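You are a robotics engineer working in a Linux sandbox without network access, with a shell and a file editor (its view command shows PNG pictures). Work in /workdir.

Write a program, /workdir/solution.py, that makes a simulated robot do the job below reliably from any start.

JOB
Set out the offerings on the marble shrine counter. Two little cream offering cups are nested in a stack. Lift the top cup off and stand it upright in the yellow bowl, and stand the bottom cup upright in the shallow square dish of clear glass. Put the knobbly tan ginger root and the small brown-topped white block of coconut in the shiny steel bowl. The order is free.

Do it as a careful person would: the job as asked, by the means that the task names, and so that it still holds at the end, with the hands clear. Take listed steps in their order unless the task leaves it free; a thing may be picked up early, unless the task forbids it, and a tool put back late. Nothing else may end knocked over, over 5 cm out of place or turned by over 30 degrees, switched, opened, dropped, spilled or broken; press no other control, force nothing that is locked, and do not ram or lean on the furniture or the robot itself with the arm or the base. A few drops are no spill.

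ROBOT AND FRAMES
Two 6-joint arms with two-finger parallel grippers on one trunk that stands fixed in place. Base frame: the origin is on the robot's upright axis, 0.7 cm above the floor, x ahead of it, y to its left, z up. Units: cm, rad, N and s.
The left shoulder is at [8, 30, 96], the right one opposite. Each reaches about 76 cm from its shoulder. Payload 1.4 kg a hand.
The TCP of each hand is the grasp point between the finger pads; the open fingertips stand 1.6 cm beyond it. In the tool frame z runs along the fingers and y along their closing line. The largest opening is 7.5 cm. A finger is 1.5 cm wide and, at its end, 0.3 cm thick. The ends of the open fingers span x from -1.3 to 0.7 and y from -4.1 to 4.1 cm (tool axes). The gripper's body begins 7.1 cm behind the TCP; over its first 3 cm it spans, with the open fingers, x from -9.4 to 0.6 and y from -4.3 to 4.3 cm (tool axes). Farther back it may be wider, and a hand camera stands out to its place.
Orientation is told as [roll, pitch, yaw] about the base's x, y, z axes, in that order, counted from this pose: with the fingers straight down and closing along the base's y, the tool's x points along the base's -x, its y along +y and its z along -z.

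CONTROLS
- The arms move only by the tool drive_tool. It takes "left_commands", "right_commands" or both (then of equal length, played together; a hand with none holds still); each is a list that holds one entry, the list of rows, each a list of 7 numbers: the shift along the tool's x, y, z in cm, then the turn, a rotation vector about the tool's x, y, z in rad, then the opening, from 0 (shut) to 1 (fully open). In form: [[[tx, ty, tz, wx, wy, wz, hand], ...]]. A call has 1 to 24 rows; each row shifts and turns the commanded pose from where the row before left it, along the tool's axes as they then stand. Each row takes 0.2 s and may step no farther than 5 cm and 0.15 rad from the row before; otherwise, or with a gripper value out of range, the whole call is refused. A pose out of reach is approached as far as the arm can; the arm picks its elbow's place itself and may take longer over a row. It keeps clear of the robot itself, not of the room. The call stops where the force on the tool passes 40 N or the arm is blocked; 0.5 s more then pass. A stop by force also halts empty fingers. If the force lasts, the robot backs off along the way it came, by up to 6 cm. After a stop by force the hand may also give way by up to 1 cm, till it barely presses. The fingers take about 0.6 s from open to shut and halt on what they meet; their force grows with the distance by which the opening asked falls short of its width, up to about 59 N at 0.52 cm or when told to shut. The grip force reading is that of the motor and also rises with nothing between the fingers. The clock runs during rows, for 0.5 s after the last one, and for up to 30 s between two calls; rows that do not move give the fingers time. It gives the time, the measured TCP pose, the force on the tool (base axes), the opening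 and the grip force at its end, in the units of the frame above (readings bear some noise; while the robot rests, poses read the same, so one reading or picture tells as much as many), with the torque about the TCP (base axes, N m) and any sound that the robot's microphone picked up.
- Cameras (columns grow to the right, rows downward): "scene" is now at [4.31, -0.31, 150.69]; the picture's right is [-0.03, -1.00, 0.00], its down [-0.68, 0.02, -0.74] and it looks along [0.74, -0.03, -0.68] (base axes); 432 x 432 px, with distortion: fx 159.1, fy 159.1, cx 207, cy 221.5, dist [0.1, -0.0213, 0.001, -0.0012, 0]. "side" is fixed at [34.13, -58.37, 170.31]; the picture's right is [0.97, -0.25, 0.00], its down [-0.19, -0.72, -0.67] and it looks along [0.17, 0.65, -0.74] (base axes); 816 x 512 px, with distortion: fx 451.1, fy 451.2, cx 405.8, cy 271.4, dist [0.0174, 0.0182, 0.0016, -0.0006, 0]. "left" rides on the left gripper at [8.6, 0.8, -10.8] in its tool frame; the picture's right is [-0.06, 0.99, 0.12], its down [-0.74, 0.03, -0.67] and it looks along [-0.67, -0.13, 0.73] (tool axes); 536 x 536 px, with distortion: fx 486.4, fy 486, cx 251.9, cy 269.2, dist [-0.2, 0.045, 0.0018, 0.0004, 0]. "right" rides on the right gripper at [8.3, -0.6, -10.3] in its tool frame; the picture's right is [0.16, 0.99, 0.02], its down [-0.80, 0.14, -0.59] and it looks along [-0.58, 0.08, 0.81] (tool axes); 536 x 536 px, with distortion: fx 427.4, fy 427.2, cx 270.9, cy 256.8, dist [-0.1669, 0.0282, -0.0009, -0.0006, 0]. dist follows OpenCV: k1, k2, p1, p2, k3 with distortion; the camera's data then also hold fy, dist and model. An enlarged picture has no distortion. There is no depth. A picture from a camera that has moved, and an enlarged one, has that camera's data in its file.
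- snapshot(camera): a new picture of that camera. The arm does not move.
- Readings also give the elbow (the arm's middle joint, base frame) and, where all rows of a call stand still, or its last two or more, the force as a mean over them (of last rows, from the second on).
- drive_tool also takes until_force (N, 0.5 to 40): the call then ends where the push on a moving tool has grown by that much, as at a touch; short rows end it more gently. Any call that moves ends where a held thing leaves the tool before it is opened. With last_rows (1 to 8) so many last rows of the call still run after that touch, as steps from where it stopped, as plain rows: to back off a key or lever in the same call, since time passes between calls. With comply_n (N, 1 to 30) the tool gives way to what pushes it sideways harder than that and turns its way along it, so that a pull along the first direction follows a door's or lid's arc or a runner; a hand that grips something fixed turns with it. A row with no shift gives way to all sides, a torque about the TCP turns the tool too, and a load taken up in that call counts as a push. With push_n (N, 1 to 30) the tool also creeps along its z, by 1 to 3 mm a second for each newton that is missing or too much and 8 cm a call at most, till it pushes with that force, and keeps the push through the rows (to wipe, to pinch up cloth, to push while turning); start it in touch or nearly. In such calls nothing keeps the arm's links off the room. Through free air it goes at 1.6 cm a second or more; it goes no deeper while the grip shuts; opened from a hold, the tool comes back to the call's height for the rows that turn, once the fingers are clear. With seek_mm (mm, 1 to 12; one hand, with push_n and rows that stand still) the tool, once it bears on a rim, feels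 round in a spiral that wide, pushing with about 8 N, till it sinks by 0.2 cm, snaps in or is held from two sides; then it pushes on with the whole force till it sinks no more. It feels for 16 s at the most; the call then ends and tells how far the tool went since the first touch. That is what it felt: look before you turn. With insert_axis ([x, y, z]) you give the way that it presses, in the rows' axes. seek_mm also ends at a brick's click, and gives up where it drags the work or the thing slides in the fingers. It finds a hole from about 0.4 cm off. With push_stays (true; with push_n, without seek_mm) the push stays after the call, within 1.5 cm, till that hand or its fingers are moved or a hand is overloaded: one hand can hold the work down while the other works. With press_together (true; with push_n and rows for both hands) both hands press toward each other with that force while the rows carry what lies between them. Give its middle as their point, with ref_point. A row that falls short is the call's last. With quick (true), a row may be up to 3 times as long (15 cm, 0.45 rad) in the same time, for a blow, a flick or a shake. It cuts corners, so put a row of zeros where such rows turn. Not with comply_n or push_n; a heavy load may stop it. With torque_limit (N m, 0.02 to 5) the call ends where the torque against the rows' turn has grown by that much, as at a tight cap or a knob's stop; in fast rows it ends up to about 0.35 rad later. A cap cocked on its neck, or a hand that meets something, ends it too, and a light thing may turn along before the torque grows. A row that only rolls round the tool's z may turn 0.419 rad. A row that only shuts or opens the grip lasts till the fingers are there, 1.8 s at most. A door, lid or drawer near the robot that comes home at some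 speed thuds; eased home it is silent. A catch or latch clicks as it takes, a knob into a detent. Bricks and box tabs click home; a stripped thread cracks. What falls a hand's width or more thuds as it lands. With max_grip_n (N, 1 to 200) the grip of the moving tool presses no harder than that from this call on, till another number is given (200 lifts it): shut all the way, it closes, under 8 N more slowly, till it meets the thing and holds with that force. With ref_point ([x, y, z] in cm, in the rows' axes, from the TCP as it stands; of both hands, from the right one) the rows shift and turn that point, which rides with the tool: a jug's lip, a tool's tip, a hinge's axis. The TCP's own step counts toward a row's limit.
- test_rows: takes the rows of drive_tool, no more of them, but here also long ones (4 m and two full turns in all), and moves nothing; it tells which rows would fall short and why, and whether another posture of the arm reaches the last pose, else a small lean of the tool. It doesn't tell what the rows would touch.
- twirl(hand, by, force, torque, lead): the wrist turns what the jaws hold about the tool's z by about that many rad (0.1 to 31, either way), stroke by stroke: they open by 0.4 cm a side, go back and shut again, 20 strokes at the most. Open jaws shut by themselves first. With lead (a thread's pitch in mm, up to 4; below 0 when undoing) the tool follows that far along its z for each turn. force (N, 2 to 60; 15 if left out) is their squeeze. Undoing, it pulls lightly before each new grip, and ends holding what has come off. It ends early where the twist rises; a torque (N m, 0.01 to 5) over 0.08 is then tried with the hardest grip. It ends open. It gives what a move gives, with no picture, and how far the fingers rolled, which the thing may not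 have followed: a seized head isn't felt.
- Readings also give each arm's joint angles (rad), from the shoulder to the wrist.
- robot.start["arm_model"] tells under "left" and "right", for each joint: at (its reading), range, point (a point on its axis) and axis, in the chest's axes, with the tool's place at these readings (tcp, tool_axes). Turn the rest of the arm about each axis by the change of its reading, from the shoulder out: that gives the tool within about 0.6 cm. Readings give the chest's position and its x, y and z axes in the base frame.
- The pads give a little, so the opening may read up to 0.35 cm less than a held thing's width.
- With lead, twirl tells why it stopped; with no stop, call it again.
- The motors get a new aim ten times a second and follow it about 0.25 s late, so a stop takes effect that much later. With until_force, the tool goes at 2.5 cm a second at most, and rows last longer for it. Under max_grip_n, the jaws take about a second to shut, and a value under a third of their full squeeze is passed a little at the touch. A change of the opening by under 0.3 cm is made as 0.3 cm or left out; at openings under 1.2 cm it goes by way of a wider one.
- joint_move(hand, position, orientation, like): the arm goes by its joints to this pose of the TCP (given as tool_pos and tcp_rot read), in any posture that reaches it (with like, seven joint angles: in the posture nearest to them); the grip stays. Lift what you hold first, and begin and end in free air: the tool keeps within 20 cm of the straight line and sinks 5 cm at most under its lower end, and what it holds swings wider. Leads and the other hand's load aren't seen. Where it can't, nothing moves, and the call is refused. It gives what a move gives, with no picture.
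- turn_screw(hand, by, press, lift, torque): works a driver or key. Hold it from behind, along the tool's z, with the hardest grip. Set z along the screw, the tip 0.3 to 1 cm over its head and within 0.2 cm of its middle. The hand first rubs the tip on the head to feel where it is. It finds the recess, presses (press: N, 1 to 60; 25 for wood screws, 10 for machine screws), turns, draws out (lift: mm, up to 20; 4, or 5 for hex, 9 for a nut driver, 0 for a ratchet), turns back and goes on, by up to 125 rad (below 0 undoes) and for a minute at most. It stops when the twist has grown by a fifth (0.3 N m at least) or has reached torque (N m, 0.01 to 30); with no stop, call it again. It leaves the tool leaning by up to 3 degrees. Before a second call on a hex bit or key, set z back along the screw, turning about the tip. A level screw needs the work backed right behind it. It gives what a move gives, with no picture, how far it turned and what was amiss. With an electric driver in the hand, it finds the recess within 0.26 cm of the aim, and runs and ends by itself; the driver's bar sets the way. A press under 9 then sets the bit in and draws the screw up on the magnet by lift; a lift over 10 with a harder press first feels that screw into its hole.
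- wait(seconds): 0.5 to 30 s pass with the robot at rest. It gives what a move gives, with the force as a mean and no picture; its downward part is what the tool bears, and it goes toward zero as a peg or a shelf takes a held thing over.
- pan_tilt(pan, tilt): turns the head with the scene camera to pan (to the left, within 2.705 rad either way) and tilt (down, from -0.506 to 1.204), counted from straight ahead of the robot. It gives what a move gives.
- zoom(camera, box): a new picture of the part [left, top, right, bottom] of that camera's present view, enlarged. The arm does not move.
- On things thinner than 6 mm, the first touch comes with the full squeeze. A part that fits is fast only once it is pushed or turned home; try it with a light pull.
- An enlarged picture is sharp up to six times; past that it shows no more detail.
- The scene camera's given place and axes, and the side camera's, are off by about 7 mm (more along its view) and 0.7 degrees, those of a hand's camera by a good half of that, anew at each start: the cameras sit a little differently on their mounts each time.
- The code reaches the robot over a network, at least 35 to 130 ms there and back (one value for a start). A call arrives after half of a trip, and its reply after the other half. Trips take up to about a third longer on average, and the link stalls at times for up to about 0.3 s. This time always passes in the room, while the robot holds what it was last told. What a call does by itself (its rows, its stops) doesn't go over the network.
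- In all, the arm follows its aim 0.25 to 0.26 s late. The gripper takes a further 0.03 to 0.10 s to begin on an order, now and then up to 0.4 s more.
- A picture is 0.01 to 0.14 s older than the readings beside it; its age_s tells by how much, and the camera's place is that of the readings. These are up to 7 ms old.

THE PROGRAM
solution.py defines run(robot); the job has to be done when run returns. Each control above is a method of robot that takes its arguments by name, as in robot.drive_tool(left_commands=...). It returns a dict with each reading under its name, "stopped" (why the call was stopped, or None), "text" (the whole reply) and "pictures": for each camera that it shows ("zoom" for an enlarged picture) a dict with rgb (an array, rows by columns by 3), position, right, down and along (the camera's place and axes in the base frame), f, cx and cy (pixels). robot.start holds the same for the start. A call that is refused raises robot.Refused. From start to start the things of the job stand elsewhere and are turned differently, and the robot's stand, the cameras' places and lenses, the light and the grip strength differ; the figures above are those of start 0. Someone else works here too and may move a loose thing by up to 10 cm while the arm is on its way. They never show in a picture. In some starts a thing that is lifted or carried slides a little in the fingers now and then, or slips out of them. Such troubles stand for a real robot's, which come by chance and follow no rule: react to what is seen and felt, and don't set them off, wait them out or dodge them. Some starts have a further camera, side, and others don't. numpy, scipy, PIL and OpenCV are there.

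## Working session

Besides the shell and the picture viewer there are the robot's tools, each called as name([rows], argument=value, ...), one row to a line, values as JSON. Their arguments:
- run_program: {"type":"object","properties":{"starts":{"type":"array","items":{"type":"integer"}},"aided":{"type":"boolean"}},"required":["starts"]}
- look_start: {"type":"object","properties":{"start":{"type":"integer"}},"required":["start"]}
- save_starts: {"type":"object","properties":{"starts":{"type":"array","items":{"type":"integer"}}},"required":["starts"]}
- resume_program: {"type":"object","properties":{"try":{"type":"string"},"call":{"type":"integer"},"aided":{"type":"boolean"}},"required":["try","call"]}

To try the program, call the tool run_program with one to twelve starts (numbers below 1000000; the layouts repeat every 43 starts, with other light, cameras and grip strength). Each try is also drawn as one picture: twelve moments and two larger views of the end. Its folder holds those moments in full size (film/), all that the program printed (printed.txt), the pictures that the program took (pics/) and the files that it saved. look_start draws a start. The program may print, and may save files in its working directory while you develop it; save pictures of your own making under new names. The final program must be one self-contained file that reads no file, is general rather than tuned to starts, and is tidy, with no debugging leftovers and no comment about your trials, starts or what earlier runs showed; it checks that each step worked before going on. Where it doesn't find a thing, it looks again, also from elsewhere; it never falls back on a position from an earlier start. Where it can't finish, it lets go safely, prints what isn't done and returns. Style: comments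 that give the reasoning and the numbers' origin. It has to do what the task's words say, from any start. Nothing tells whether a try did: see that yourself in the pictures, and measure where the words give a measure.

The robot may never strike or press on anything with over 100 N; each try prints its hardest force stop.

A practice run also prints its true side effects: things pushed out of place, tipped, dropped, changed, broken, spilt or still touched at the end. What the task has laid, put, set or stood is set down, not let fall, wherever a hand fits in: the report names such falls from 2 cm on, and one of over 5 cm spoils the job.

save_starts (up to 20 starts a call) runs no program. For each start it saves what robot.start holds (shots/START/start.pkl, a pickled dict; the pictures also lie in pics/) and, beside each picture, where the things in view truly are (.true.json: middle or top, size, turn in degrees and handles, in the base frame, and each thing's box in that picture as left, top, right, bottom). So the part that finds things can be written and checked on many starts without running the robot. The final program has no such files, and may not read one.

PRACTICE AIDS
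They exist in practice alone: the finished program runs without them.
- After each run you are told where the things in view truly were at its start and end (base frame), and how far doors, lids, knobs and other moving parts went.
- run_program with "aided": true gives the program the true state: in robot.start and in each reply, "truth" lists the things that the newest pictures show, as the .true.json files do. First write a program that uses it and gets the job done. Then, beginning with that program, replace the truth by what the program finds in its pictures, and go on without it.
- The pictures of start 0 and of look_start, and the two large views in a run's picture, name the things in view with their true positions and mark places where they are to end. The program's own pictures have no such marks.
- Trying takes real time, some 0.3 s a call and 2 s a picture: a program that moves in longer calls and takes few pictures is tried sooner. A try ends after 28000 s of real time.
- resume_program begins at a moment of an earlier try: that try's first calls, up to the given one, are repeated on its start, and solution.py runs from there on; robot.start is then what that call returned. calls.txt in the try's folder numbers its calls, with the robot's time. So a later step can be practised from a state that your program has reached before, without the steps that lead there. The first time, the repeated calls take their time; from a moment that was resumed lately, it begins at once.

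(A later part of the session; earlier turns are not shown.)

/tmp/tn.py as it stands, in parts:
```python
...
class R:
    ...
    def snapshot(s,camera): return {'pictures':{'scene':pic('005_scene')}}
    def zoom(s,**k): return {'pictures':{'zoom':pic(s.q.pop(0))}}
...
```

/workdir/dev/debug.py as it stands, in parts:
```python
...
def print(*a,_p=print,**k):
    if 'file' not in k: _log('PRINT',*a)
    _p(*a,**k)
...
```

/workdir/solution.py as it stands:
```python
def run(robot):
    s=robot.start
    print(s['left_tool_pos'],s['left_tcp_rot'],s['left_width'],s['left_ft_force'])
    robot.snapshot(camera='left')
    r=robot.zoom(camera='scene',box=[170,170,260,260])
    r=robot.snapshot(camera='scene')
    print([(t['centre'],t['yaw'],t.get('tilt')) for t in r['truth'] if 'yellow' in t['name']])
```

resume_program(try="106_start343", call=20, aided=true)

```text
start 343: the program ran to its end; ended at 60 s after 3 calls; force stops 0; side effects: none; picture: runs/108_start343/film.png
truly, at the start (base frame, cm): offering cup middle [57.0, 7.0, 98.0], turned -176.0 degrees; yellow dish middle [75.4, 1.0, 98.1], turned -87.0 degrees; offering cup middle [57.0, 7.0, 96.9], turned -176.0 degrees; glass ashtray middle [58.1, -22.0, 96.3], turned -134.0 degrees; fresh ginger root middle [61.1, 41.8, 96.2], turned 95.0 degrees; weighing bowl middle [59.7, 25.9, 97.8], turned 121.0 degrees; dried coconut piece middle [52.3, 40.4, 95.9], turned -170.0 degrees; pagoda ornament middle [72.9, -14.8, 110.1], turned -129.0 degrees; pagoda ornament middle [78.0, -45.3, 113.9], turned 174.0 degrees; pagoda ornament middle [71.5, 41.9, 107.2], turned 173.0 degrees; incense bowl middle [57.2, 64.6, 99.6], turned -178.0 degrees
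truly, at the end (base frame, cm): offering cup middle [57.0, 7.0, 98.0], turned -176.0 degrees; yellow dish middle [77.4, 1.3, 98.1], turned -114.0 degrees; offering cup middle [57.0, 7.0, 96.9], turned -176.0 degrees; glass ashtray middle [58.1, -22.0, 96.3], turned -134.0 degrees; fresh ginger root middle [61.1, 41.8, 96.2], turned 95.0 degrees; weighing bowl middle [59.7, 25.9, 97.8], turned 121.0 degrees; dried coconut piece middle [52.3, 40.4, 95.9], turned -170.0 degrees; pagoda ornament middle [72.9, -14.8, 110.1], turned -129.0 degrees; pagoda ornament middle [78.0, -45.3, 113.9], turned 174.0 degrees; pagoda ornament middle [71.5, 41.9, 107.2], turned 173.0 degrees
[71.17, -2.09, 99.71] [1.159, -0.691, -2.038] 0.4 [-2.9, 2.1, -1.4]
[([77.4, 1.3, 98.1], -114.0, 0)]
```

resume_program(try="106_start343", call=47, aided=true)

```text
start 343: the program ran to its end; ended at 97 s after 3 calls; force stops 0; side effects: none; picture: runs/109_start343/film.png
truly, at the start (base frame, cm): offering cup middle [57.0, 7.0, 98.0], turned -176.0 degrees; yellow dish middle [75.4, 1.0, 98.1], turned -87.0 degrees; offering cup middle [57.0, 7.0, 96.9], turned -176.0 degrees; glass ashtray middle [58.1, -22.0, 96.3], turned -134.0 degrees; fresh ginger root middle [61.1, 41.8, 96.2], turned 95.0 degrees; weighing bowl middle [59.7, 25.9, 97.8], turned 121.0 degrees; dried coconut piece middle [52.3, 40.4, 95.9], turned -170.0 degrees; pagoda ornament middle [72.9, -14.8, 110.1], turned -129.0 degrees; pagoda ornament middle [78.0, -45.3, 113.9], turned 174.0 degrees; pagoda ornament middle [71.5, 41.9, 107.2], turned 173.0 degrees; incense bowl middle [57.2, 64.6, 99.6], turned -178.0 degrees
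truly, at the end (base frame, cm): offering cup middle [57.0, 7.0, 98.0], turned -176.0 degrees; yellow dish middle [77.5, 1.3, 98.1], turned -115.0 degrees; offering cup middle [57.0, 7.0, 96.9], turned -176.0 degrees; glass ashtray middle [58.1, -22.0, 96.3], turned -134.0 degrees; fresh ginger root middle [61.1, 41.8, 96.2], turned 95.0 degrees; weighing bowl middle [59.7, 25.9, 97.8], turned 121.0 degrees; dried coconut piece middle [52.3, 40.4, 95.9], turned -170.0 degrees; pagoda ornament middle [72.9, -14.8, 110.1], turned -129.0 degrees; pagoda ornament middle [71.5, 41.9, 107.2], turned 173.0 degrees; pagoda ornament middle [78.0, -45.3, 113.9], turned 174.0 degrees
[72.77, -1.62, 100.26] [1.251, -0.627, -2.274] 4.5 [4.4, -1.1, 0.2]
[([77.5, 1.3, 98.1], -115.0, 0)]
```

resume_program(try="106_start343", call=16, aided=true)

```text
start 343: the program ran to its end; ended at 54 s after 3 calls; force stops 0; side effects: none; picture: runs/110_start343/film.png
truly, at the start (base frame, cm): offering cup middle [57.0, 7.0, 98.0], turned -176.0 degrees; yellow dish middle [75.4, 1.0, 98.1], turned -87.0 degrees; offering cup middle [57.0, 7.0, 96.9], turned -176.0 degrees; glass ashtray middle [58.1, -22.0, 96.3], turned -134.0 degrees; fresh ginger root middle [61.1, 41.8, 96.2], turned 95.0 degrees; weighing bowl middle [59.7, 25.9, 97.8], turned 121.0 degrees; dried coconut piece middle [52.3, 40.4, 95.9], turned -170.0 degrees; pagoda ornament middle [72.9, -14.8, 110.1], turned -129.0 degrees; pagoda ornament middle [78.0, -45.3, 113.9], turned 174.0 degrees; pagoda ornament middle [71.5, 41.9, 107.2], turned 173.0 degrees; incense bowl middle [57.2, 64.6, 99.6], turned -178.0 degrees
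truly, at the end (base frame, cm): offering cup middle [57.0, 7.0, 98.0], turned -176.0 degrees; yellow dish middle [75.4, 1.0, 98.1], turned -87.0 degrees; offering cup middle [57.0, 7.0, 96.9], turned -176.0 degrees; glass ashtray middle [58.1, -22.0, 96.3], turned -134.0 degrees; fresh ginger root middle [61.1, 41.8, 96.2], turned 95.0 degrees; weighing bowl middle [59.7, 25.9, 97.8], turned 121.0 degrees; dried coconut piece middle [52.3, 40.4, 95.9], turned -170.0 degrees; pagoda ornament middle [72.9, -14.8, 110.1], turned -129.0 degrees; pagoda ornament middle [78.0, -45.3, 113.9], turned 174.0 degrees; pagoda ornament middle [71.5, 41.9, 107.2], turned 173.0 degrees
[71.09, -2.08, 99.91] [1.157, -0.695, -2.03] 4.5 [-15.4, 7.8, -3.2]
[([75.4, 1.0, 98.1], -87.0, 0)]
```

resume_program(try="106_start343", call=17, aided=true)

```text
start 343: the program ran to its end; ended at 57 s after 3 calls; force stops 0; side effects: none; picture: runs/111_start343/film.png
truly, at the start (base frame, cm): offering cup middle [57.0, 7.0, 98.0], turned -176.0 degrees; yellow dish middle [75.4, 1.0, 98.1], turned -87.0 degrees; offering cup middle [57.0, 7.0, 96.9], turned -176.0 degrees; glass ashtray middle [58.1, -22.0, 96.3], turned -134.0 degrees; fresh ginger root middle [61.1, 41.8, 96.2], turned 95.0 degrees; weighing bowl middle [59.7, 25.9, 97.8], turned 121.0 degrees; dried coconut piece middle [52.3, 40.4, 95.9], turned -170.0 degrees; pagoda ornament middle [72.9, -14.8, 110.1], turned -129.0 degrees; pagoda ornament middle [78.0, -45.3, 113.9], turned 174.0 degrees; pagoda ornament middle [71.5, 41.9, 107.2], turned 173.0 degrees; incense bowl middle [57.2, 64.6, 99.6], turned -178.0 degrees
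truly, at the end (base frame, cm): offering cup middle [57.0, 7.0, 98.0], turned -176.0 degrees; yellow dish middle [77.4, 1.3, 98.1], turned -114.0 degrees; offering cup middle [57.0, 7.0, 96.9], turned -176.0 degrees; glass ashtray middle [58.1, -22.0, 96.3], turned -134.0 degrees; fresh ginger root middle [61.1, 41.8, 96.2], turned 95.0 degrees; weighing bowl middle [59.7, 25.9, 97.8], turned 121.0 degrees; dried coconut piece middle [52.3, 40.4, 95.9], turned -170.0 degrees; pagoda ornament middle [72.9, -14.8, 110.1], turned -129.0 degrees; pagoda ornament middle [78.0, -45.3, 113.9], turned 174.0 degrees; pagoda ornament middle [71.5, 41.9, 107.2], turned 173.0 degrees
[71.16, -2.11, 99.71] [1.159, -0.691, -2.038] 0.0 [-5.9, 3.5, -1.8]
[([77.4, 1.3, 98.1], -114.0, 0)]
```

```bash
cd /workdir; cp dev/old/solution_105.py solution.py; grep -h -A3 "HAUL" runs/*/log.txt | grep -E "HAUL|haul" | wc -l; for f in $(grep -l "HAUL.*yellow" runs/*/log.txt); do echo $f; grep -E "HAUL.*yellow|   haul|grip 0.00|PRINT" $f | grep -A4 "HAUL.*yellow" | cut -c1-190; done | tail -80
```

```text
166
 22   48.9    haul 0.00 0.20 [68.21  0.24 99.61] ([73.2, 2.5, 98.8], -91, 13) [(57.0, 7.0, 98.0, 0)]
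 25   50.0    haul 0.00 0.20 [68.27  0.08 99.52] ([73.3, 2.3, 98.9], -91, 14) [(57.0, 7.0, 98.0, 0)]
runs/092_start214/log.txt
 14   40.1 HAUL left yellow step [-3.24  1.1  -0.1 ] rolls [41, 35, 29] ([75.4, 1.0, 98.1], -87, 0) reach 75.92
 19   48.4    haul 0.00 0.19 [70.88 -1.75 99.94] ([75.7, 1.1, 99.1], -89, 19) [(57.0, 7.0, 98.0, 0)]
 19   48.4   grip 0.00 -> 0.19 33.00
 22   52.0    haul 0.00 0.19 [ 67.97  -0.73 100.22] ([72.0, 1.2, 98.6], -91, 8) [(57.0, 7.0, 98.0, 0)]
 25   53.2    haul 0.00 0.19 [ 68.1   -0.78 100.15] ([72.1, 1.2, 98.6], -91, 8) [(57.0, 7.0, 98.0, 0)]
runs/092_start257/log.txt
 14   45.9 HAUL left yellow step [-3.17  1.2  -0.14] rolls [41, 29, 23] ([75.4, 1.0, 98.1], -87, 0) reach 75.64
 19   54.4    haul 0.00 0.22 [ 70.01  -0.41 100.1 ] ([75.9, 0.9, 99.1], -89, 19) [(57.0, 7.0, 98.0, 0)]
 19   54.4   grip 0.00 -> 0.22 32.60
 22   59.0    haul 0.00 0.22 [ 67.21   0.81 100.82] ([72.3, 1.3, 98.2], -91, 2) [(57.0, 7.0, 98.0, 0)]
 25   60.3    haul 0.00 0.22 [ 67.18   0.82 100.81] ([72.3, 1.3, 98.2], -91, 2) [(57.0, 7.0, 98.0, 0)]
runs/092_start300/log.txt
 14   39.6 HAUL left yellow step [-3.3   1.53 -0.11] rolls [47, 35, 35] ([75.4, 1.0, 98.1], -87, 0) reach 76.21
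 21   49.5    haul 0.00 0.47 [70.96 -1.14 98.63] ([77.2, 0.1, 99.3], -104, 24) [(57.0, 7.0, 98.0, 0)]
 21   49.5   grip 0.00 -> 0.47 33.00
 24   53.6    haul 0.00 0.49 [68.18  0.74 98.73] ([73.4, 1.2, 98.9], -105, 15) [(57.0, 7.0, 98.0, 0)]
 27   54.8    haul 0.00 0.49 [68.43  0.62 98.55] ([73.7, 1.1, 99.0], -105, 16) [(57.0, 7.0, 98.0, 0)]
runs/092_start312/log.txt
 14   46.0 HAUL right yellow step [-3.11 -1.32 -0.04] rolls [-29, -23, -23] ([73.9, -6.5, 98.4], -37, 0) reach 71.66
 19   53.4    haul 0.00 0.62 [70.17 -2.43 99.04] ([73.8, -6.5, 98.8], -37, 7) [(62.1, 1.3, 98.3, 0)]
 19   53.4   grip 0.00 -> 0.62 48.10
 22   56.3    haul 0.00 0.62 [67.21 -3.62 99.36] ([70.6, -7.7, 98.5], -37, 2) [(62.1, 1.3, 98.3, 0)]
 25   57.4    haul 0.00 0.62 [67.3  -3.64 99.26] ([70.8, -7.6, 98.6], -37, 3) [(62.1, 1.3, 98.3, 0)]
runs/092_start54/log.txt
 14   45.4 HAUL right yellow step [-3.27 -0.46 -0.04] rolls [-29, -23, -23] ([73.9, -6.5, 98.4], -37, 0) reach 71.62
 19   53.1    haul 0.00 0.62 [ 70.2   -2.57 101.74] ([73.6, -6.4, 98.7], -38, 6) [(62.1, 1.3, 98.3, 0)]
 19   53.1   grip 0.00 -> 0.62 50.90
 22   56.0    haul 0.00 0.62 [ 66.93  -3.35 102.02] ([70.3, -7.4, 98.4], -38, 0) [(62.1, 1.3, 98.3, 0)]
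 25   57.1    haul 0.00 0.62 [ 67.25  -3.14 101.97] ([70.7, -7.2, 98.5], -38, 1) [(62.1, 1.3, 98.3, 0)]
runs/092_start63/log.txt
 14   44.8 HAUL right yellow step [-3.47 -0.31 -0.04] rolls [-29, -23, -23] ([73.0, -3.4, 99.0], 106, 0) reach 71.78
 20   56.3    haul 0.00 0.45 [ 68.57  -1.5  100.77] ([73.0, -4.4, 99.4], 96, 7) [(60.1, 2.0, 98.9, 0)]
 20   56.3   grip 0.00 -> 0.45 30.80
 23   59.1    haul 0.00 0.45 [ 65.34  -1.88 101.02] ([69.7, -5.0, 99.1], 96, 2) [(60.1, 2.0, 98.9, 0)]
 26   60.2    haul 0.00 0.45 [ 65.48  -1.83 100.94] ([69.9, -4.9, 99.1], 96, 2) [(60.1, 2.0, 98.9, 0)]
runs/092_start66/log.txt
 27   59.8 HAUL right yellow step [-2.46 -2.41 -0.12] rolls [-47, -41, -35] ([78.1, 0.5, 98.8], 16, 0) reach 76.70
 33   69.1    haul 0.00 0.26 [ 72.73   3.71 100.65] ([78.2, -1.5, 100.0], -14, 24) [(60.3, -0.5, 98.7, 0)]
 33   69.1   grip 0.00 -> 0.26 30.60
 36   72.6    haul 0.00 0.26 [ 70.74   1.57 101.27] ([76.1, -3.5, 99.5], -15, 14) [(60.3, -0.5, 98.7, 0)]
 39   73.9    haul 0.00 0.26 [ 70.68   1.55 101.17] ([76.1, -3.5, 99.6], -15, 15) [(60.3, -0.5, 98.7, 0)]
--
 69  106.0 HAUL right yellow step [-0.03  2.16  0.06] rolls [-41, -41, -47] ([76.3, -3.6, 98.8], -18, 0) reach 75.90
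 74  114.0    haul 0.00 0.56 [ 70.73  -0.7  101.2 ] ([76.8, -3.9, 100.1], -17, 18) [(60.3, -0.5, 98.7, 0)]
 74  114.0   grip 0.00 -> 0.56 30.40
 77  117.0    haul 0.00 0.56 [ 70.69   1.29 101.29] ([76.9, -2.2, 100.6], -16, 22) [(60.3, -0.5, 98.7, 0)]
 80  118.3    haul 0.00 0.55 [ 70.7    1.37 100.48] ([76.9, -2.1, 99.9], -16, 23) [(60.3, -0.5, 98.7, 0)]
runs/092_start85/log.txt
 14   37.8 HAUL left yellow step [-2.89  0.73 -0.05] rolls [41, 35, 35] ([75.4, 1.0, 98.1], -87, 0) reach 75.89
 20   46.4    haul 0.00 0.61 [71.11 -1.08 98.7 ] ([75.4, 1.6, 99.1], -81, 19) [(57.0, 7.0, 98.0, 0)]
 20   46.4   grip 0.00 -> 0.61 45.30
 23   49.1    haul 0.00 0.61 [68.43 -0.32 98.45] ([71.9, 1.8, 98.8], -82, 13) [(57.0, 7.0, 98.0, 0)]
 26   50.3    haul 0.00 0.61 [68.54 -0.4  98.37] ([72.0, 1.7, 98.9], -82, 14) [(57.0, 7.0, 98.0, 0)]
runs/103_start300/log.txt
 14   41.7 HAUL left yellow step [-3.47  0.79 -0.05] rolls [41, 35, 35] ([75.4, 1.0, 98.1], -87, 0) reach 76.29
 21   50.9    haul 0.00 0.91 [70.96 -0.89 98.54] ([75.1, 1.0, 99.0], -85, 16) [(57.0, 7.0, 98.0, 0)]
 21   50.9   grip 0.00 -> 0.91 28.30
 24   53.8    haul 0.00 0.88 [67.71 -0.04 98.09] ([71.0, 1.1, 98.8], -86, 12) [(57.0, 7.0, 98.0, 0)]
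 27   55.0    haul 0.00 0.88 [67.93 -0.17 97.94] ([71.2, 1.0, 98.8], -86, 13) [(57.0, 7.0, 98.0, 0)]
runs/103_start312/log.txt
 14   47.9 HAUL right yellow step [-3.36 -0.71 -0.04] rolls [-29, -23, -23] ([73.9, -6.5, 98.4], -37, 0) reach 71.49
 19   55.3    haul 0.00 0.69 [70.22 -2.49 98.89] ([73.5, -6.5, 98.8], -39, 7) [(62.1, 1.3, 98.3, 0)]
 19   55.3   grip 0.00 -> 0.69 47.70
 22   58.0    haul 0.00 0.69 [66.96 -3.1  99.22] ([70.2, -7.2, 98.5], -39, 2) [(62.1, 1.3, 98.3, 0)]
 25   59.1    haul 0.00 0.69 [67.16 -3.07 99.18] ([70.4, -7.1, 98.6], -39, 4) [(62.1, 1.3, 98.3, 0)]
runs/103_start324/log.txt
 14   47.6 HAUL right yellow step [-2.95 -1.62 -0.08] rolls [35, 29, 23] ([73.5, -3.8, 98.8], 17, 0) reach 73.17
 21   56.5    haul 0.00 0.45 [ 72.09  -8.52 100.87] ([73.8, -3.4, 99.5], 14, 14) [(60.3, -0.5, 98.7, 0)]
 21   56.5   grip 0.00 -> 0.45 30.70
 24   60.0    haul 0.00 0.45 [ 69.58  -9.97 101.47] ([71.2, -5.1, 99.0], 15, 3) [(60.3, -0.5, 98.7, 0)]
 27   61.0    haul 0.00 0.45 [ 69.74  -9.96 101.4 ] ([71.4, -5.1, 99.0], 14, 4) [(60.3, -0.5, 98.7, 0)]
runs/103_start66/log.txt
 14   45.1 HAUL right yellow step [-2.87 -1.68 -0.04] rolls [29, 23, 23] ([73.5, -3.8, 98.8], 17, 0) reach 71.15
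 21   55.2    haul 0.00 0.23 [ 71.92  -8.32 101.44] ([72.3, -3.8, 99.3], 31, 9) [(60.3, -0.5, 98.7, 0)]
 21   55.2   grip 0.00 -> 0.23 31.20
 24   58.3    haul 0.00 0.23 [ 69.11  -9.93 101.78] ([69.3, -5.4, 99.0], 31, 3) [(60.3, -0.5, 98.7, 0)]
 27   59.6    haul 0.00 0.23 [ 69.35  -9.82 101.7 ] ([69.6, -5.3, 99.1], 31, 5) [(60.3, -0.5, 98.7, 0)]
```

```bash
cd /workdir; cat > solution.py <<'E'
import numpy as np
def run(robot):
    def st(tag):
        robot.snapshot(camera='left')
        r=robot.zoom(camera='scene',box=BOX)
        print(tag,r['left_tool_pos'],r['left_width'],r['left_finger_force'],[(t['centre'],t['yaw'],t.get('tilt')) for t in r['truth'] if 'yellow' in t['name']])
    r=robot.snapshot(camera='scene')
    b=[t for t in r['truth'] if 'yellow' in t['name']][0]
    print(b)
    b=b['box'] if 'box' in b else [v for k,v in b.items() if 'box' in k][0]
    if isinstance(b,dict): b=b['scene']
    BOX=[int(b[0]-10),int(b[1]-10),int(b[2]+10),int(b[3]+10)]
    st('open')
    for w in (3.9,3.3,2.7,2.1,1.5,1.2,0):
        robot.drive_tool(left_commands=[[[0,0,0,0,0,0,w/7.5]]*2],max_grip_n=30)
        st(w)
E
```

```text
(no output)
```

resume_program(try="106_start343", call=16, aided=true)

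```text
start 343: the program crashed; ended at 54 s after 1 calls; force stops 0; side effects: none; picture: runs/112_start343/film.png
truly, at the start (base frame, cm): offering cup middle [57.0, 7.0, 98.0], turned -176.0 degrees; yellow dish middle [75.4, 1.0, 98.1], turned -87.0 degrees; offering cup middle [57.0, 7.0, 96.9], turned -176.0 degrees; glass ashtray middle [58.1, -22.0, 96.3], turned -134.0 degrees; fresh ginger root middle [61.1, 41.8, 96.2], turned 95.0 degrees; weighing bowl middle [59.7, 25.9, 97.8], turned 121.0 degrees; dried coconut piece middle [52.3, 40.4, 95.9], turned -170.0 degrees; pagoda ornament middle [72.9, -14.8, 110.1], turned -129.0 degrees; pagoda ornament middle [78.0, -45.3, 113.9], turned 174.0 degrees; pagoda ornament middle [71.5, 41.9, 107.2], turned 173.0 degrees; incense bowl middle [57.2, 64.6, 99.6], turned -178.0 degrees
truly, at the end (base frame, cm): offering cup middle [57.0, 7.0, 98.0], turned -176.0 degrees; yellow dish middle [75.4, 1.0, 98.1], turned -87.0 degrees; offering cup middle [57.0, 7.0, 96.9], turned -176.0 degrees; glass ashtray middle [58.1, -22.0, 96.3], turned -134.0 degrees; fresh ginger root middle [61.1, 41.8, 96.2], turned 95.0 degrees; weighing bowl middle [59.7, 25.9, 97.8], turned 121.0 degrees; dried coconut piece middle [52.3, 40.4, 95.9], turned -170.0 degrees; pagoda ornament middle [72.9, -14.8, 110.1], turned -129.0 degrees; pagoda ornament middle [78.0, -45.3, 113.9], turned 174.0 degrees; pagoda ornament middle [71.5, 41.9, 107.2], turned 173.0 degrees
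{'name': 'yellow dish', 'centre': [75.4, 1.0, 98.1], 'size': [12.0, 11.4, 6.1], 'yaw': -87.0, 'tilt': 0, 'foot_top_z': [95.1, 101.2]}
Traceback (most recent call last):
  File "solution.py", line 10, in run
    b=b['box'] if 'box' in b else [v for k,v in b.items() if 'box' in k][0]
                                  ~~~~~~~~~~~~~~~~~~~~~~~~~~~~~~~~~~~~~~^^^
IndexError: list index out of range
```

```bash
cd /workdir; cat > solution.py <<'E'
import numpy as np
def run(robot):
    def st(tag):
        robot.snapshot(camera='left')
        r=robot.zoom(camera='scene',box=BOX)
        print(tag,r['left_tool_pos'],r['left_width'],r['left_finger_force'],[(t['centre'],t['yaw'],t.get('tilt')) for t in r['truth'] if 'yellow' in t['name']])
    p=robot.snapshot(camera='scene')['pictures']['scene']
    d=np.array([75,0,98.])-p['position']
    u,v=p['cx']+p['f']*(d@p['right'])/(d@p['along']),p['cy']+p['f']*(d@p['down'])/(d@p['along'])
    BOX=[int(u-25),int(v-25),int(u+25),int(v+25)]
    st('open')
    for w in (3.9,3.3,2.7,2.1,1.5,1.2,0):
        robot.drive_tool(left_commands=[[[0,0,0,0,0,0,w/7.5]]*2],max_grip_n=30)
        st(w)
E
```

```text
(no output)
```

resume_program(try="106_start343", call=16, aided=true)

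```text
start 343: the program crashed; ended at 54 s after 3 calls; force stops 0; side effects: none; picture: runs/113_start343/film.png
truly, at the start (base frame, cm): offering cup middle [57.0, 7.0, 98.0], turned -176.0 degrees; yellow dish middle [75.4, 1.0, 98.1], turned -87.0 degrees; offering cup middle [57.0, 7.0, 96.9], turned -176.0 degrees; glass ashtray middle [58.1, -22.0, 96.3], turned -134.0 degrees; fresh ginger root middle [61.1, 41.8, 96.2], turned 95.0 degrees; weighing bowl middle [59.7, 25.9, 97.8], turned 121.0 degrees; dried coconut piece middle [52.3, 40.4, 95.9], turned -170.0 degrees; pagoda ornament middle [72.9, -14.8, 110.1], turned -129.0 degrees; pagoda ornament middle [78.0, -45.3, 113.9], turned 174.0 degrees; pagoda ornament middle [71.5, 41.9, 107.2], turned 173.0 degrees; incense bowl middle [57.2, 64.6, 99.6], turned -178.0 degrees
truly, at the end (base frame, cm): offering cup middle [57.0, 7.0, 98.0], turned -176.0 degrees; yellow dish middle [75.4, 1.0, 98.1], turned -87.0 degrees; offering cup middle [57.0, 7.0, 96.9], turned -176.0 degrees; glass ashtray middle [58.1, -22.0, 96.3], turned -134.0 degrees; fresh ginger root middle [61.1, 41.8, 96.2], turned 95.0 degrees; weighing bowl middle [59.7, 25.9, 97.8], turned 121.0 degrees; dried coconut piece middle [52.3, 40.4, 95.9], turned -170.0 degrees; pagoda ornament middle [72.9, -14.8, 110.1], turned -129.0 degrees; pagoda ornament middle [78.0, -45.3, 113.9], turned 174.0 degrees; pagoda ornament middle [71.5, 41.9, 107.2], turned 173.0 degrees
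Traceback (most recent call last):
  File "solution.py", line 11, in run
    st('open')
    ~~^^^^^^^^
  File "solution.py", line 6, in st
    print(tag,r['left_tool_pos'],r['left_width'],r['left_finger_force'],[(t['centre'],t['yaw'],t.get('tilt')) for t in r['truth'] if 'yellow' in t['name']])
              ~^^^^^^^^^^^^^^^^^
KeyError: 'left_tool_pos'
```

```bash
cd /workdir; cat > solution.py <<'E'
import numpy as np
def run(robot):
    def st(tag,q):
        robot.snapshot(camera='left')
        r=robot.zoom(camera='scene',box=BOX)
        print(tag,q['left_tool_pos'],q['left_width'],q['left_finger_force'],[(t['centre'],t['yaw'],t.get('tilt')) for t in r['truth'] if 'yellow' in t['name']])
    p=robot.snapshot(camera='scene')['pictures']['scene']
    d=np.array([75,0,98.])-p['position']
    u,v=p['cx']+p['f']*(d@p['right'])/(d@p['along']),p['cy']+p['f']*(d@p['down'])/(d@p['along'])
    BOX=[int(u-25),int(v-25),int(u+25),int(v+25)]
    st('open',robot.start)
    for w in (3.9,3.3,2.7,2.1,1.5,1.2,0):
        st(w,robot.drive_tool(left_commands=[[[0,0,0,0,0,0,w/7.5]]*2],max_grip_n=30))
E
```

```text
(no output)
```

resume_program(try="106_start343", call=16, aided=true)

```text
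start 343: the program ran to its end; ended at 65 s after 24 calls; force stops 0; side effects: yellow dish was pushed out of place; yellow dish is still touched; picture: runs/114_start343/film.png
truly, at the start (base frame, cm): offering cup middle [57.0, 7.0, 98.0], turned -176.0 degrees; yellow dish middle [75.4, 1.0, 98.1], turned -87.0 degrees; offering cup middle [57.0, 7.0, 96.9], turned -176.0 degrees; glass ashtray middle [58.1, -22.0, 96.3], turned -134.0 degrees; fresh ginger root middle [61.1, 41.8, 96.2], turned 95.0 degrees; weighing bowl middle [59.7, 25.9, 97.8], turned 121.0 degrees; dried coconut piece middle [52.3, 40.4, 95.9], turned -170.0 degrees; pagoda ornament middle [72.9, -14.8, 110.1], turned -129.0 degrees; pagoda ornament middle [78.0, -45.3, 113.9], turned 174.0 degrees; pagoda ornament middle [71.5, 41.9, 107.2], turned 173.0 degrees; incense bowl middle [57.2, 64.6, 99.6], turned -178.0 degrees
truly, at the end (base frame, cm): offering cup middle [57.0, 7.0, 98.0], turned -176.0 degrees; yellow dish middle [76.1, 1.4, 99.8], turned -88.0 degrees; offering cup middle [57.0, 7.0, 96.9], turned -176.0 degrees; glass ashtray middle [58.1, -22.0, 96.3], turned -134.0 degrees; fresh ginger root middle [61.1, 41.8, 96.2], turned 95.0 degrees; weighing bowl middle [59.7, 25.9, 97.8], turned 121.0 degrees; dried coconut piece middle [52.3, 40.4, 95.9], turned -170.0 degrees; pagoda ornament middle [72.9, -14.8, 110.1], turned -129.0 degrees; pagoda ornament middle [78.0, -45.3, 113.9], turned 174.0 degrees; pagoda ornament middle [71.5, 41.9, 107.2], turned 173.0 degrees
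open [71.09, -2.08, 99.91] 4.5 0.1 [([75.4, 1.0, 98.1], -87.0, 0)]
3.9 [71.1, -2.15, 100.19] 3.9 0.1 [([75.4, 1.0, 98.1], -87.0, 0)]
3.3 [71.12, -2.12, 100.17] 3.3 0.0 [([75.4, 1.0, 98.1], -87.0, 0)]
2.7 [71.21, -2.08, 100.05] 2.7 0.1 [([75.4, 1.0, 98.1], -87.0, 0)]
2.1 [71.17, -2.1, 100.04] 2.1 0.0 [([75.4, 1.0, 98.1], -87.0, 0)]
1.5 [71.2, -2.11, 100.08] 1.5 0.0 [([75.4, 1.0, 98.1], -87.0, 0)]
1.2 [71.21, -2.14, 100.41] 1.2 0.2 [([75.4, 1.0, 98.1], -87.0, 0)]
0 [71.14, -2.1, 99.95] 0.22 32.6 [([76.1, 1.4, 99.8], -88.0, 23)]
```

```bash
cd /workdir/runs/114_start343/pics; ls *.png | tr '\n' ' '; python3 -c "
from PIL import Image
import glob
z=sorted(glob.glob('*_zoom.png'))[-8:];l=sorted(glob.glob('*_left.png'))[-8:]
ims=[Image.open(n).convert('RGB').resize((420,420)) for n in (z[0],z[-2],z[-1])]+[Image.open(n).convert('RGB').rotate(180).resize((420,420)) for n in (l[0],l[-2],l[-1])]
m=Image.new('RGB',(1260,840))
for k,i in enumerate(ims): m.paste(i,(420*(k%3),420*(k//3)))
m.save('/tmp/m.png')"; cp /workdir/dev/old/solution_105.py /workdir/solution.py
```

```text
023_scene.png 024_left.png 025_zoom.png 027_left.png 028_zoom.png 030_left.png 031_zoom.png 033_left.png 034_zoom.png 037_left.png 038_zoom.png 040_left.png 041_zoom.png 043_left.png 044_zoom.png 046_left.png 047_zoom.png 
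```

View /tmp/m.png

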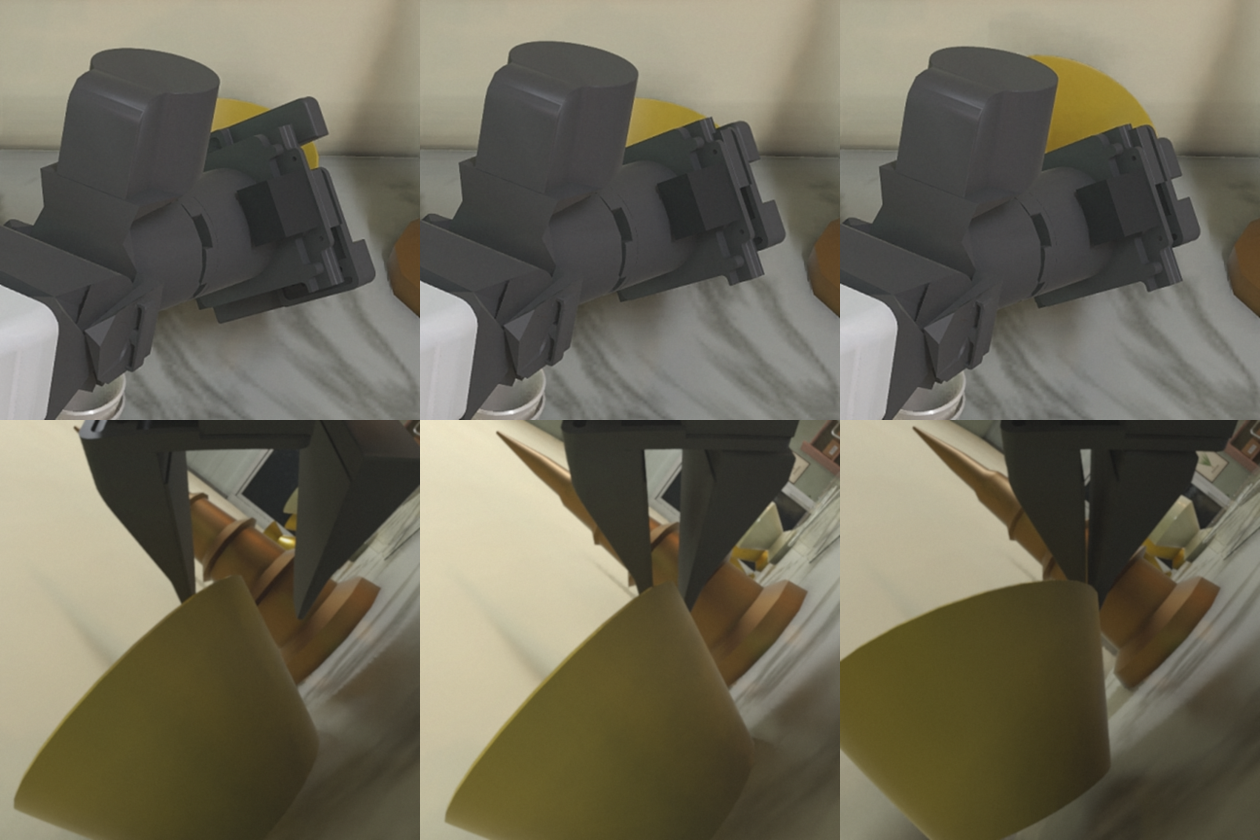

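```bash
cd /workdir/dev; cmp ../solution.py old/solution_105.py && echo same; sed -n 95,280p parts/20_shapes.py; cat ed.py
```

```text
same
            parts.append((limb, (np.cos(angles) * second - np.sin(angles) * first) * radii, seen))
        return [np.concatenate(column, 1) for column in zip(*parts)]


# The things' usual sizes, as measured from their outlines in enlarged pictures. Their true sizes
# differ by some percent, so each is scaled to its picture. The two ornaments are only kept clear of.
SHAPES = {
    "cup": Shape([(1.41, 0), (2.4, 3.62)], rings=[(2.28, 3.6)], arcs=[(1.41, 0)]),
    "stack": Shape([(1.41, 0), (2.4, 3.62), (2.1, 3.63), (2.4, 4.82)],
                   rings=[(2.28, 4.8)], arcs=[(2.28, 3.62), (1.41, 0)]),
    "yellow": Shape([(3.42, 0), (5.98, 6.15)], hollow=[(0, 0.7), (2.8, 0.7), (5.3, 6.15)],
                    rings=[(5.93, 6.13)], arcs=[(3.35, 0)]),
    "steel": Shape([(3.4, 0), (4.65, 1.5), (6.1, 3.35), (6.45, 5.6)],
                   hollow=[(0, 0.7), (3.2, 0.7), (5.5, 3.4), (6.0, 5.6)], rings=[(6.5, 5.6)], arcs=[(3.4, 0.1)]),
    "glass": Shape([(6.0, 0), (6.0, 2.7)], hollow=[(0, 1.2), (4.6, 1.2), (4.7, 2.7)],
                   rings=[(5.92, 2.52), (4.65, 2.45), (5.95, 0.08)], square=True),
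    "coconut": Shape([(1.42, 0), (1.42, 1.6)], rings=[(1.43, 1.5)], arcs=[(1.33, 1.15), (1.3, 0.15)],
                     spine=0.62, square=True),
    "ginger": Lumpy([[(0, 0, 1.1), (2.92, 1.23, 1.09)], [(1.09, 1.17, 0.8), (0.92, 0.92, 0.68)],
                     [(-1.43, -1.12, 0.73), (0.67, 0.67, 0.54)]], [(1.2, 0), (1.7, 0.9), (0.5, 2.2)], spine=1.3),
    "pagoda": Shape([(6.0, 0), (0.5, 40)]),
    "censer": Shape([(4.2, 0), (7.2, 4.5), (8.0, 9.1)]),
}

# How a thing may come to rest: turned from its usual stand about its x and y, in degrees.
# A cup lies on its cone's side; the ginger can stand on edge, propped on a knob.
RESTS = {"cup": [(0, 0), (0, 75), (180, 0)], "coconut": [(0, 0), (90, 0), (0, 90), (180, 0)],
         "ginger": [(0, 0), (71, 0), (-71, 0), (116, 0), (-116, 0), (180, 0)]}

# Each kind's colour class, the share of its area that should have it, and the least outline score
# that counts from the head: midway between what the thing itself and what bare veins can give.
LOOKS = {"cup": ("plain", 0.3, 0.4), "stack": ("plain", 0.6, 0.37), "yellow": ("yellow", 0.6, 0.4),
         "steel": ("plain", 0.5, 0.38), "glass": ("plain", 0.6, 0.36), "coconut": ("brown", 0.3, 0.44),
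         "ginger": ("tan", 0.5, 0.5)}


class Thing:
    """A shape whose foot is at `place`; `score` tells how well it matched its picture."""

    def __init__(self, kind, place, axes=np.eye(3), scale=1.0, score=0.0):
        self.kind, self.shape, self.score = kind, SHAPES[kind], score
        self.place, self.axes, self.scale = np.array(place, float), axes, scale
        self.middle = self.at_height(self.shape.height / 2)
        self.surface = self.outward(self.shape.surface)
        self.underside = np.array([*self.middle[:2], self.surface[:, 2].min()])
        self.upright = axes[2, 2] > 0.9  # within 26 degrees, from which a cup rocks back onto its foot

    @classmethod
    def resting(cls, kind, spot, yaw, rest, scale=1.0):
        """A thing that rests on this spot in one of its RESTS."""
        thing = cls(kind, spot, turn(yaw * UP) @ turn(np.radians([*rest, 0])), scale)
        return thing.moved(spot - thing.underside)

    def outward(self, points):
        """Points of the shape's frame in the frame that the thing stands in."""
        return self.place + self.scale * points @ self.axes.T

    def inward(self, points):
        return (points - self.place) @ self.axes / self.scale

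    def at_height(self, height):
        return self.outward(height * UP)

    def rim(self, radius=None):
        return self.outward(self.shape.ring(radius or self.shape.wall[-1, 0], self.shape.height)[0])

    def moved(self, position, axes=np.eye(3)):
        return Thing(self.kind, position + axes @ self.place, axes @ self.axes, self.scale, self.score)

    def levelled(self, z):
        """The thing as it comes to stand if it is let go over the height z."""
        upright = Rotation.align_vectors([UP], [self.axes[:, 2]])[0].as_matrix() @ self.axes
        return Thing(self.kind, [*self.middle[:2], z], upright, self.scale, self.score)

    def seen_from(self, position, axes):
        return self.moved(-position @ axes, axes.T)

    def outline(self, eye):
        """Points and tangents of the edges that are seen from this eye."""
        points, tangents, visible = self.shape.outline(self.inward(eye)[None])
        return self.outward(points[visible]), tangents[visible] @ self.axes.T

    def mask(self, picture):
        return hull_mask(picture, self.surface)

    def distance(self, points):
        """Signed distance of points from the body; far points read too near, but still far."""
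        local = self.inward(points)
        rows = (20 * local[..., 2] + 100.5).astype(int).clip(0, 999)
        columns = (20 * self.shape.radii(local) + 0.5).astype(int).clip(0, 399)
        return self.shape.depths[rows, columns] * self.scale

    def top_under(self, points):
        """Height of the upright body's upper surface under these points; its foot's beside it."""
        radii = self.shape.radii(self.inward(points))
        return self.place[2] + self.scale * np.interp(radii, *self.shape.top.T, right=0)


# ------------------------------------------------------------ outline fitting

def climb(score, start, spread, rounds=8, count=120):
    """Maximise score(vectors) near `start` by drawing samples about the best so far."""
    random = np.random.default_rng(0)
    best, middle, spread = np.array(start, float), np.array(start, float), np.array(spread, float)
    for _ in range(rounds):
        tries = np.vstack([best, middle, middle + spread * random.standard_normal((count, len(best)))])
        scores = score(tries)
        order = np.argsort(-scores)[:8]
        best = tries[order[0]]
        middle = (best + tries[order[:4]].mean(0)) / 2
        spread = 0.35 * spread + 0.5 * np.sqrt(((tries[order] - middle) ** 2).mean(0))
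    return best, float(scores[order[0]])


class Edges:
    """Which way the edges of a picture run, whatever their contrast.

    The field is the colour structure tensor over the edge energy near by, so that the faint rim
    of a cream cup on marble counts about as much as a strong edge, and veins average out to 0.
    """

    def __init__(self, picture, hidden, least=0.4):
        self.picture, self.hidden = picture, hidden
        self.least = least  # hidden stretches are excused, but this share of an outline always counts
        self.fields = {}

    def field(self, soft, hue_only=False):
        """The two tensor terms and whether a pixel is seen, blurred by `soft` pixels."""
        key = soft, hue_only
        if key not in self.fields:
            self.fields[key] = blur(self.field(0, hue_only), soft) if soft else self.tensor(hue_only)
        return self.fields[key]

    def tensor(self, hue_only):
        sigma = 1.8 if hue_only else 1.0
        image = blur(np.log(self.picture.rgb + 20), sigma)  # the 20 keeps the grain of dark parts down
        if hue_only:
            image -= image.mean(-1, keepdims=True)
        gx, gy = (cv2.Sobel(image, -1, *order, scale=1 / 8) for order in ((1, 0), (0, 1)))
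        energy = (gx * gx + gy * gy).sum(-1)
        grain = 2 * np.percentile(energy[self.picture.valid], 30) + 1e-9
        norm = energy / 2 + blur(energy, 3 * sigma) + grain
        field = np.dstack([(gx * gx - gy * gy).sum(-1), 2 * (gx * gy).sum(-1), norm]) / norm[..., None]
        return field * ~grow(self.hidden, 4)[..., None]

    def shows(self, thing, others=()):
        """Whether enough of the thing's place is in view, past these others, to tell that it is gone."""
        area = thing.mask(self.picture)
        return (area & ~self.hidden & ~covered(self.picture, others)).sum() > 0.7 * area.sum()

    def support(self, points, tangents, visible, soft=0.8, hue_only=False):
        """Mean agreement (about 0 by chance, about 1 at best) of 3-D curves with the edges."""
        uv = self.picture.project(points)
        u, v = np.moveaxis(unit(self.picture.project(points + 0.01 * tangents) - uv), -1, 0)
        a, b, seen = np.moveaxis(sample(self.field(soft, hue_only), uv), -1, 0)
        agreement = ((a * (v * v - u * u) - 2 * b * u * v) * visible).sum(-1)
        return agreement / (np.maximum((seen * visible).sum(-1), self.least * visible.sum(-1)) + 1e-6)

    def fit(self, thing, shift=(0.3, 0.3, 0), twist=(0, 0, 0), size=0.0, soft=2.5):
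        """The thing moved to match best. The numbers say how far it may be off, in cm, rad and share."""
        spread = np.array([*shift, *twist, size], float)
        # The ginger's dark rings would pass for its outline, but they have its hue.
        hue_only = thing.kind == "ginger"

        def changed(changes):
            turns = turn(changes[:, 3:6])
            places = thing.middle + changes[:, :3] + turns @ (thing.place - thing.middle)
            return places, turns @ thing.axes, thing.scale + changes[:, 6:]

        def scores(changes, softness):
            places, axes, scales = changed(changes)
            eyes = np.einsum("ni,nij->nj", self.picture.position - places, axes) / scales
            points, tangents, visible = thing.shape.outline(eyes)
            frames = axes.transpose(0, 2, 1) * scales[..., None]
            stray = ((changes / np.maximum(spread, 1e-6)) ** 2).sum(1)  # weighted to break ties only
            return self.support(points @ frames + places[:, None], tangents @ frames, visible,
                                softness, hue_only) - 0.004 * stray

        # Blurred edges draw the outline in from afar; sharp ones then place it.
        count = 30 * np.count_nonzero(spread)
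        change, _ = climb(lambda changes: scores(changes, soft), np.zeros(7), spread, count=count)
        change, score = climb(lambda changes: scores(changes, 1.0), change, 0.2 * spread, 6, count)
        places, axes, scales = changed(change[None])
        return Thing(thing.kind, places[0], axes[0], scales[0, 0], score)


import os; os.chdir('/workdir/dev')
def sub(f,a,b):
    s=open(f).read(); assert s.count(a)==1,(f,a,s.count(a)); open(f,'w').write(s.replace(a,b))
def cut(f,a,z,b):
    s=open(f).read(); assert s.count(a)==1,(f,a,s.count(a)); i=s.index(a); j=s.index(z,i+1) if z else len(s); open(f,'w').write(s[:i]+b+s[j:])
H,P,S,V,A,L,J=('parts/'+n for n in sorted(os.listdir('parts')))
```

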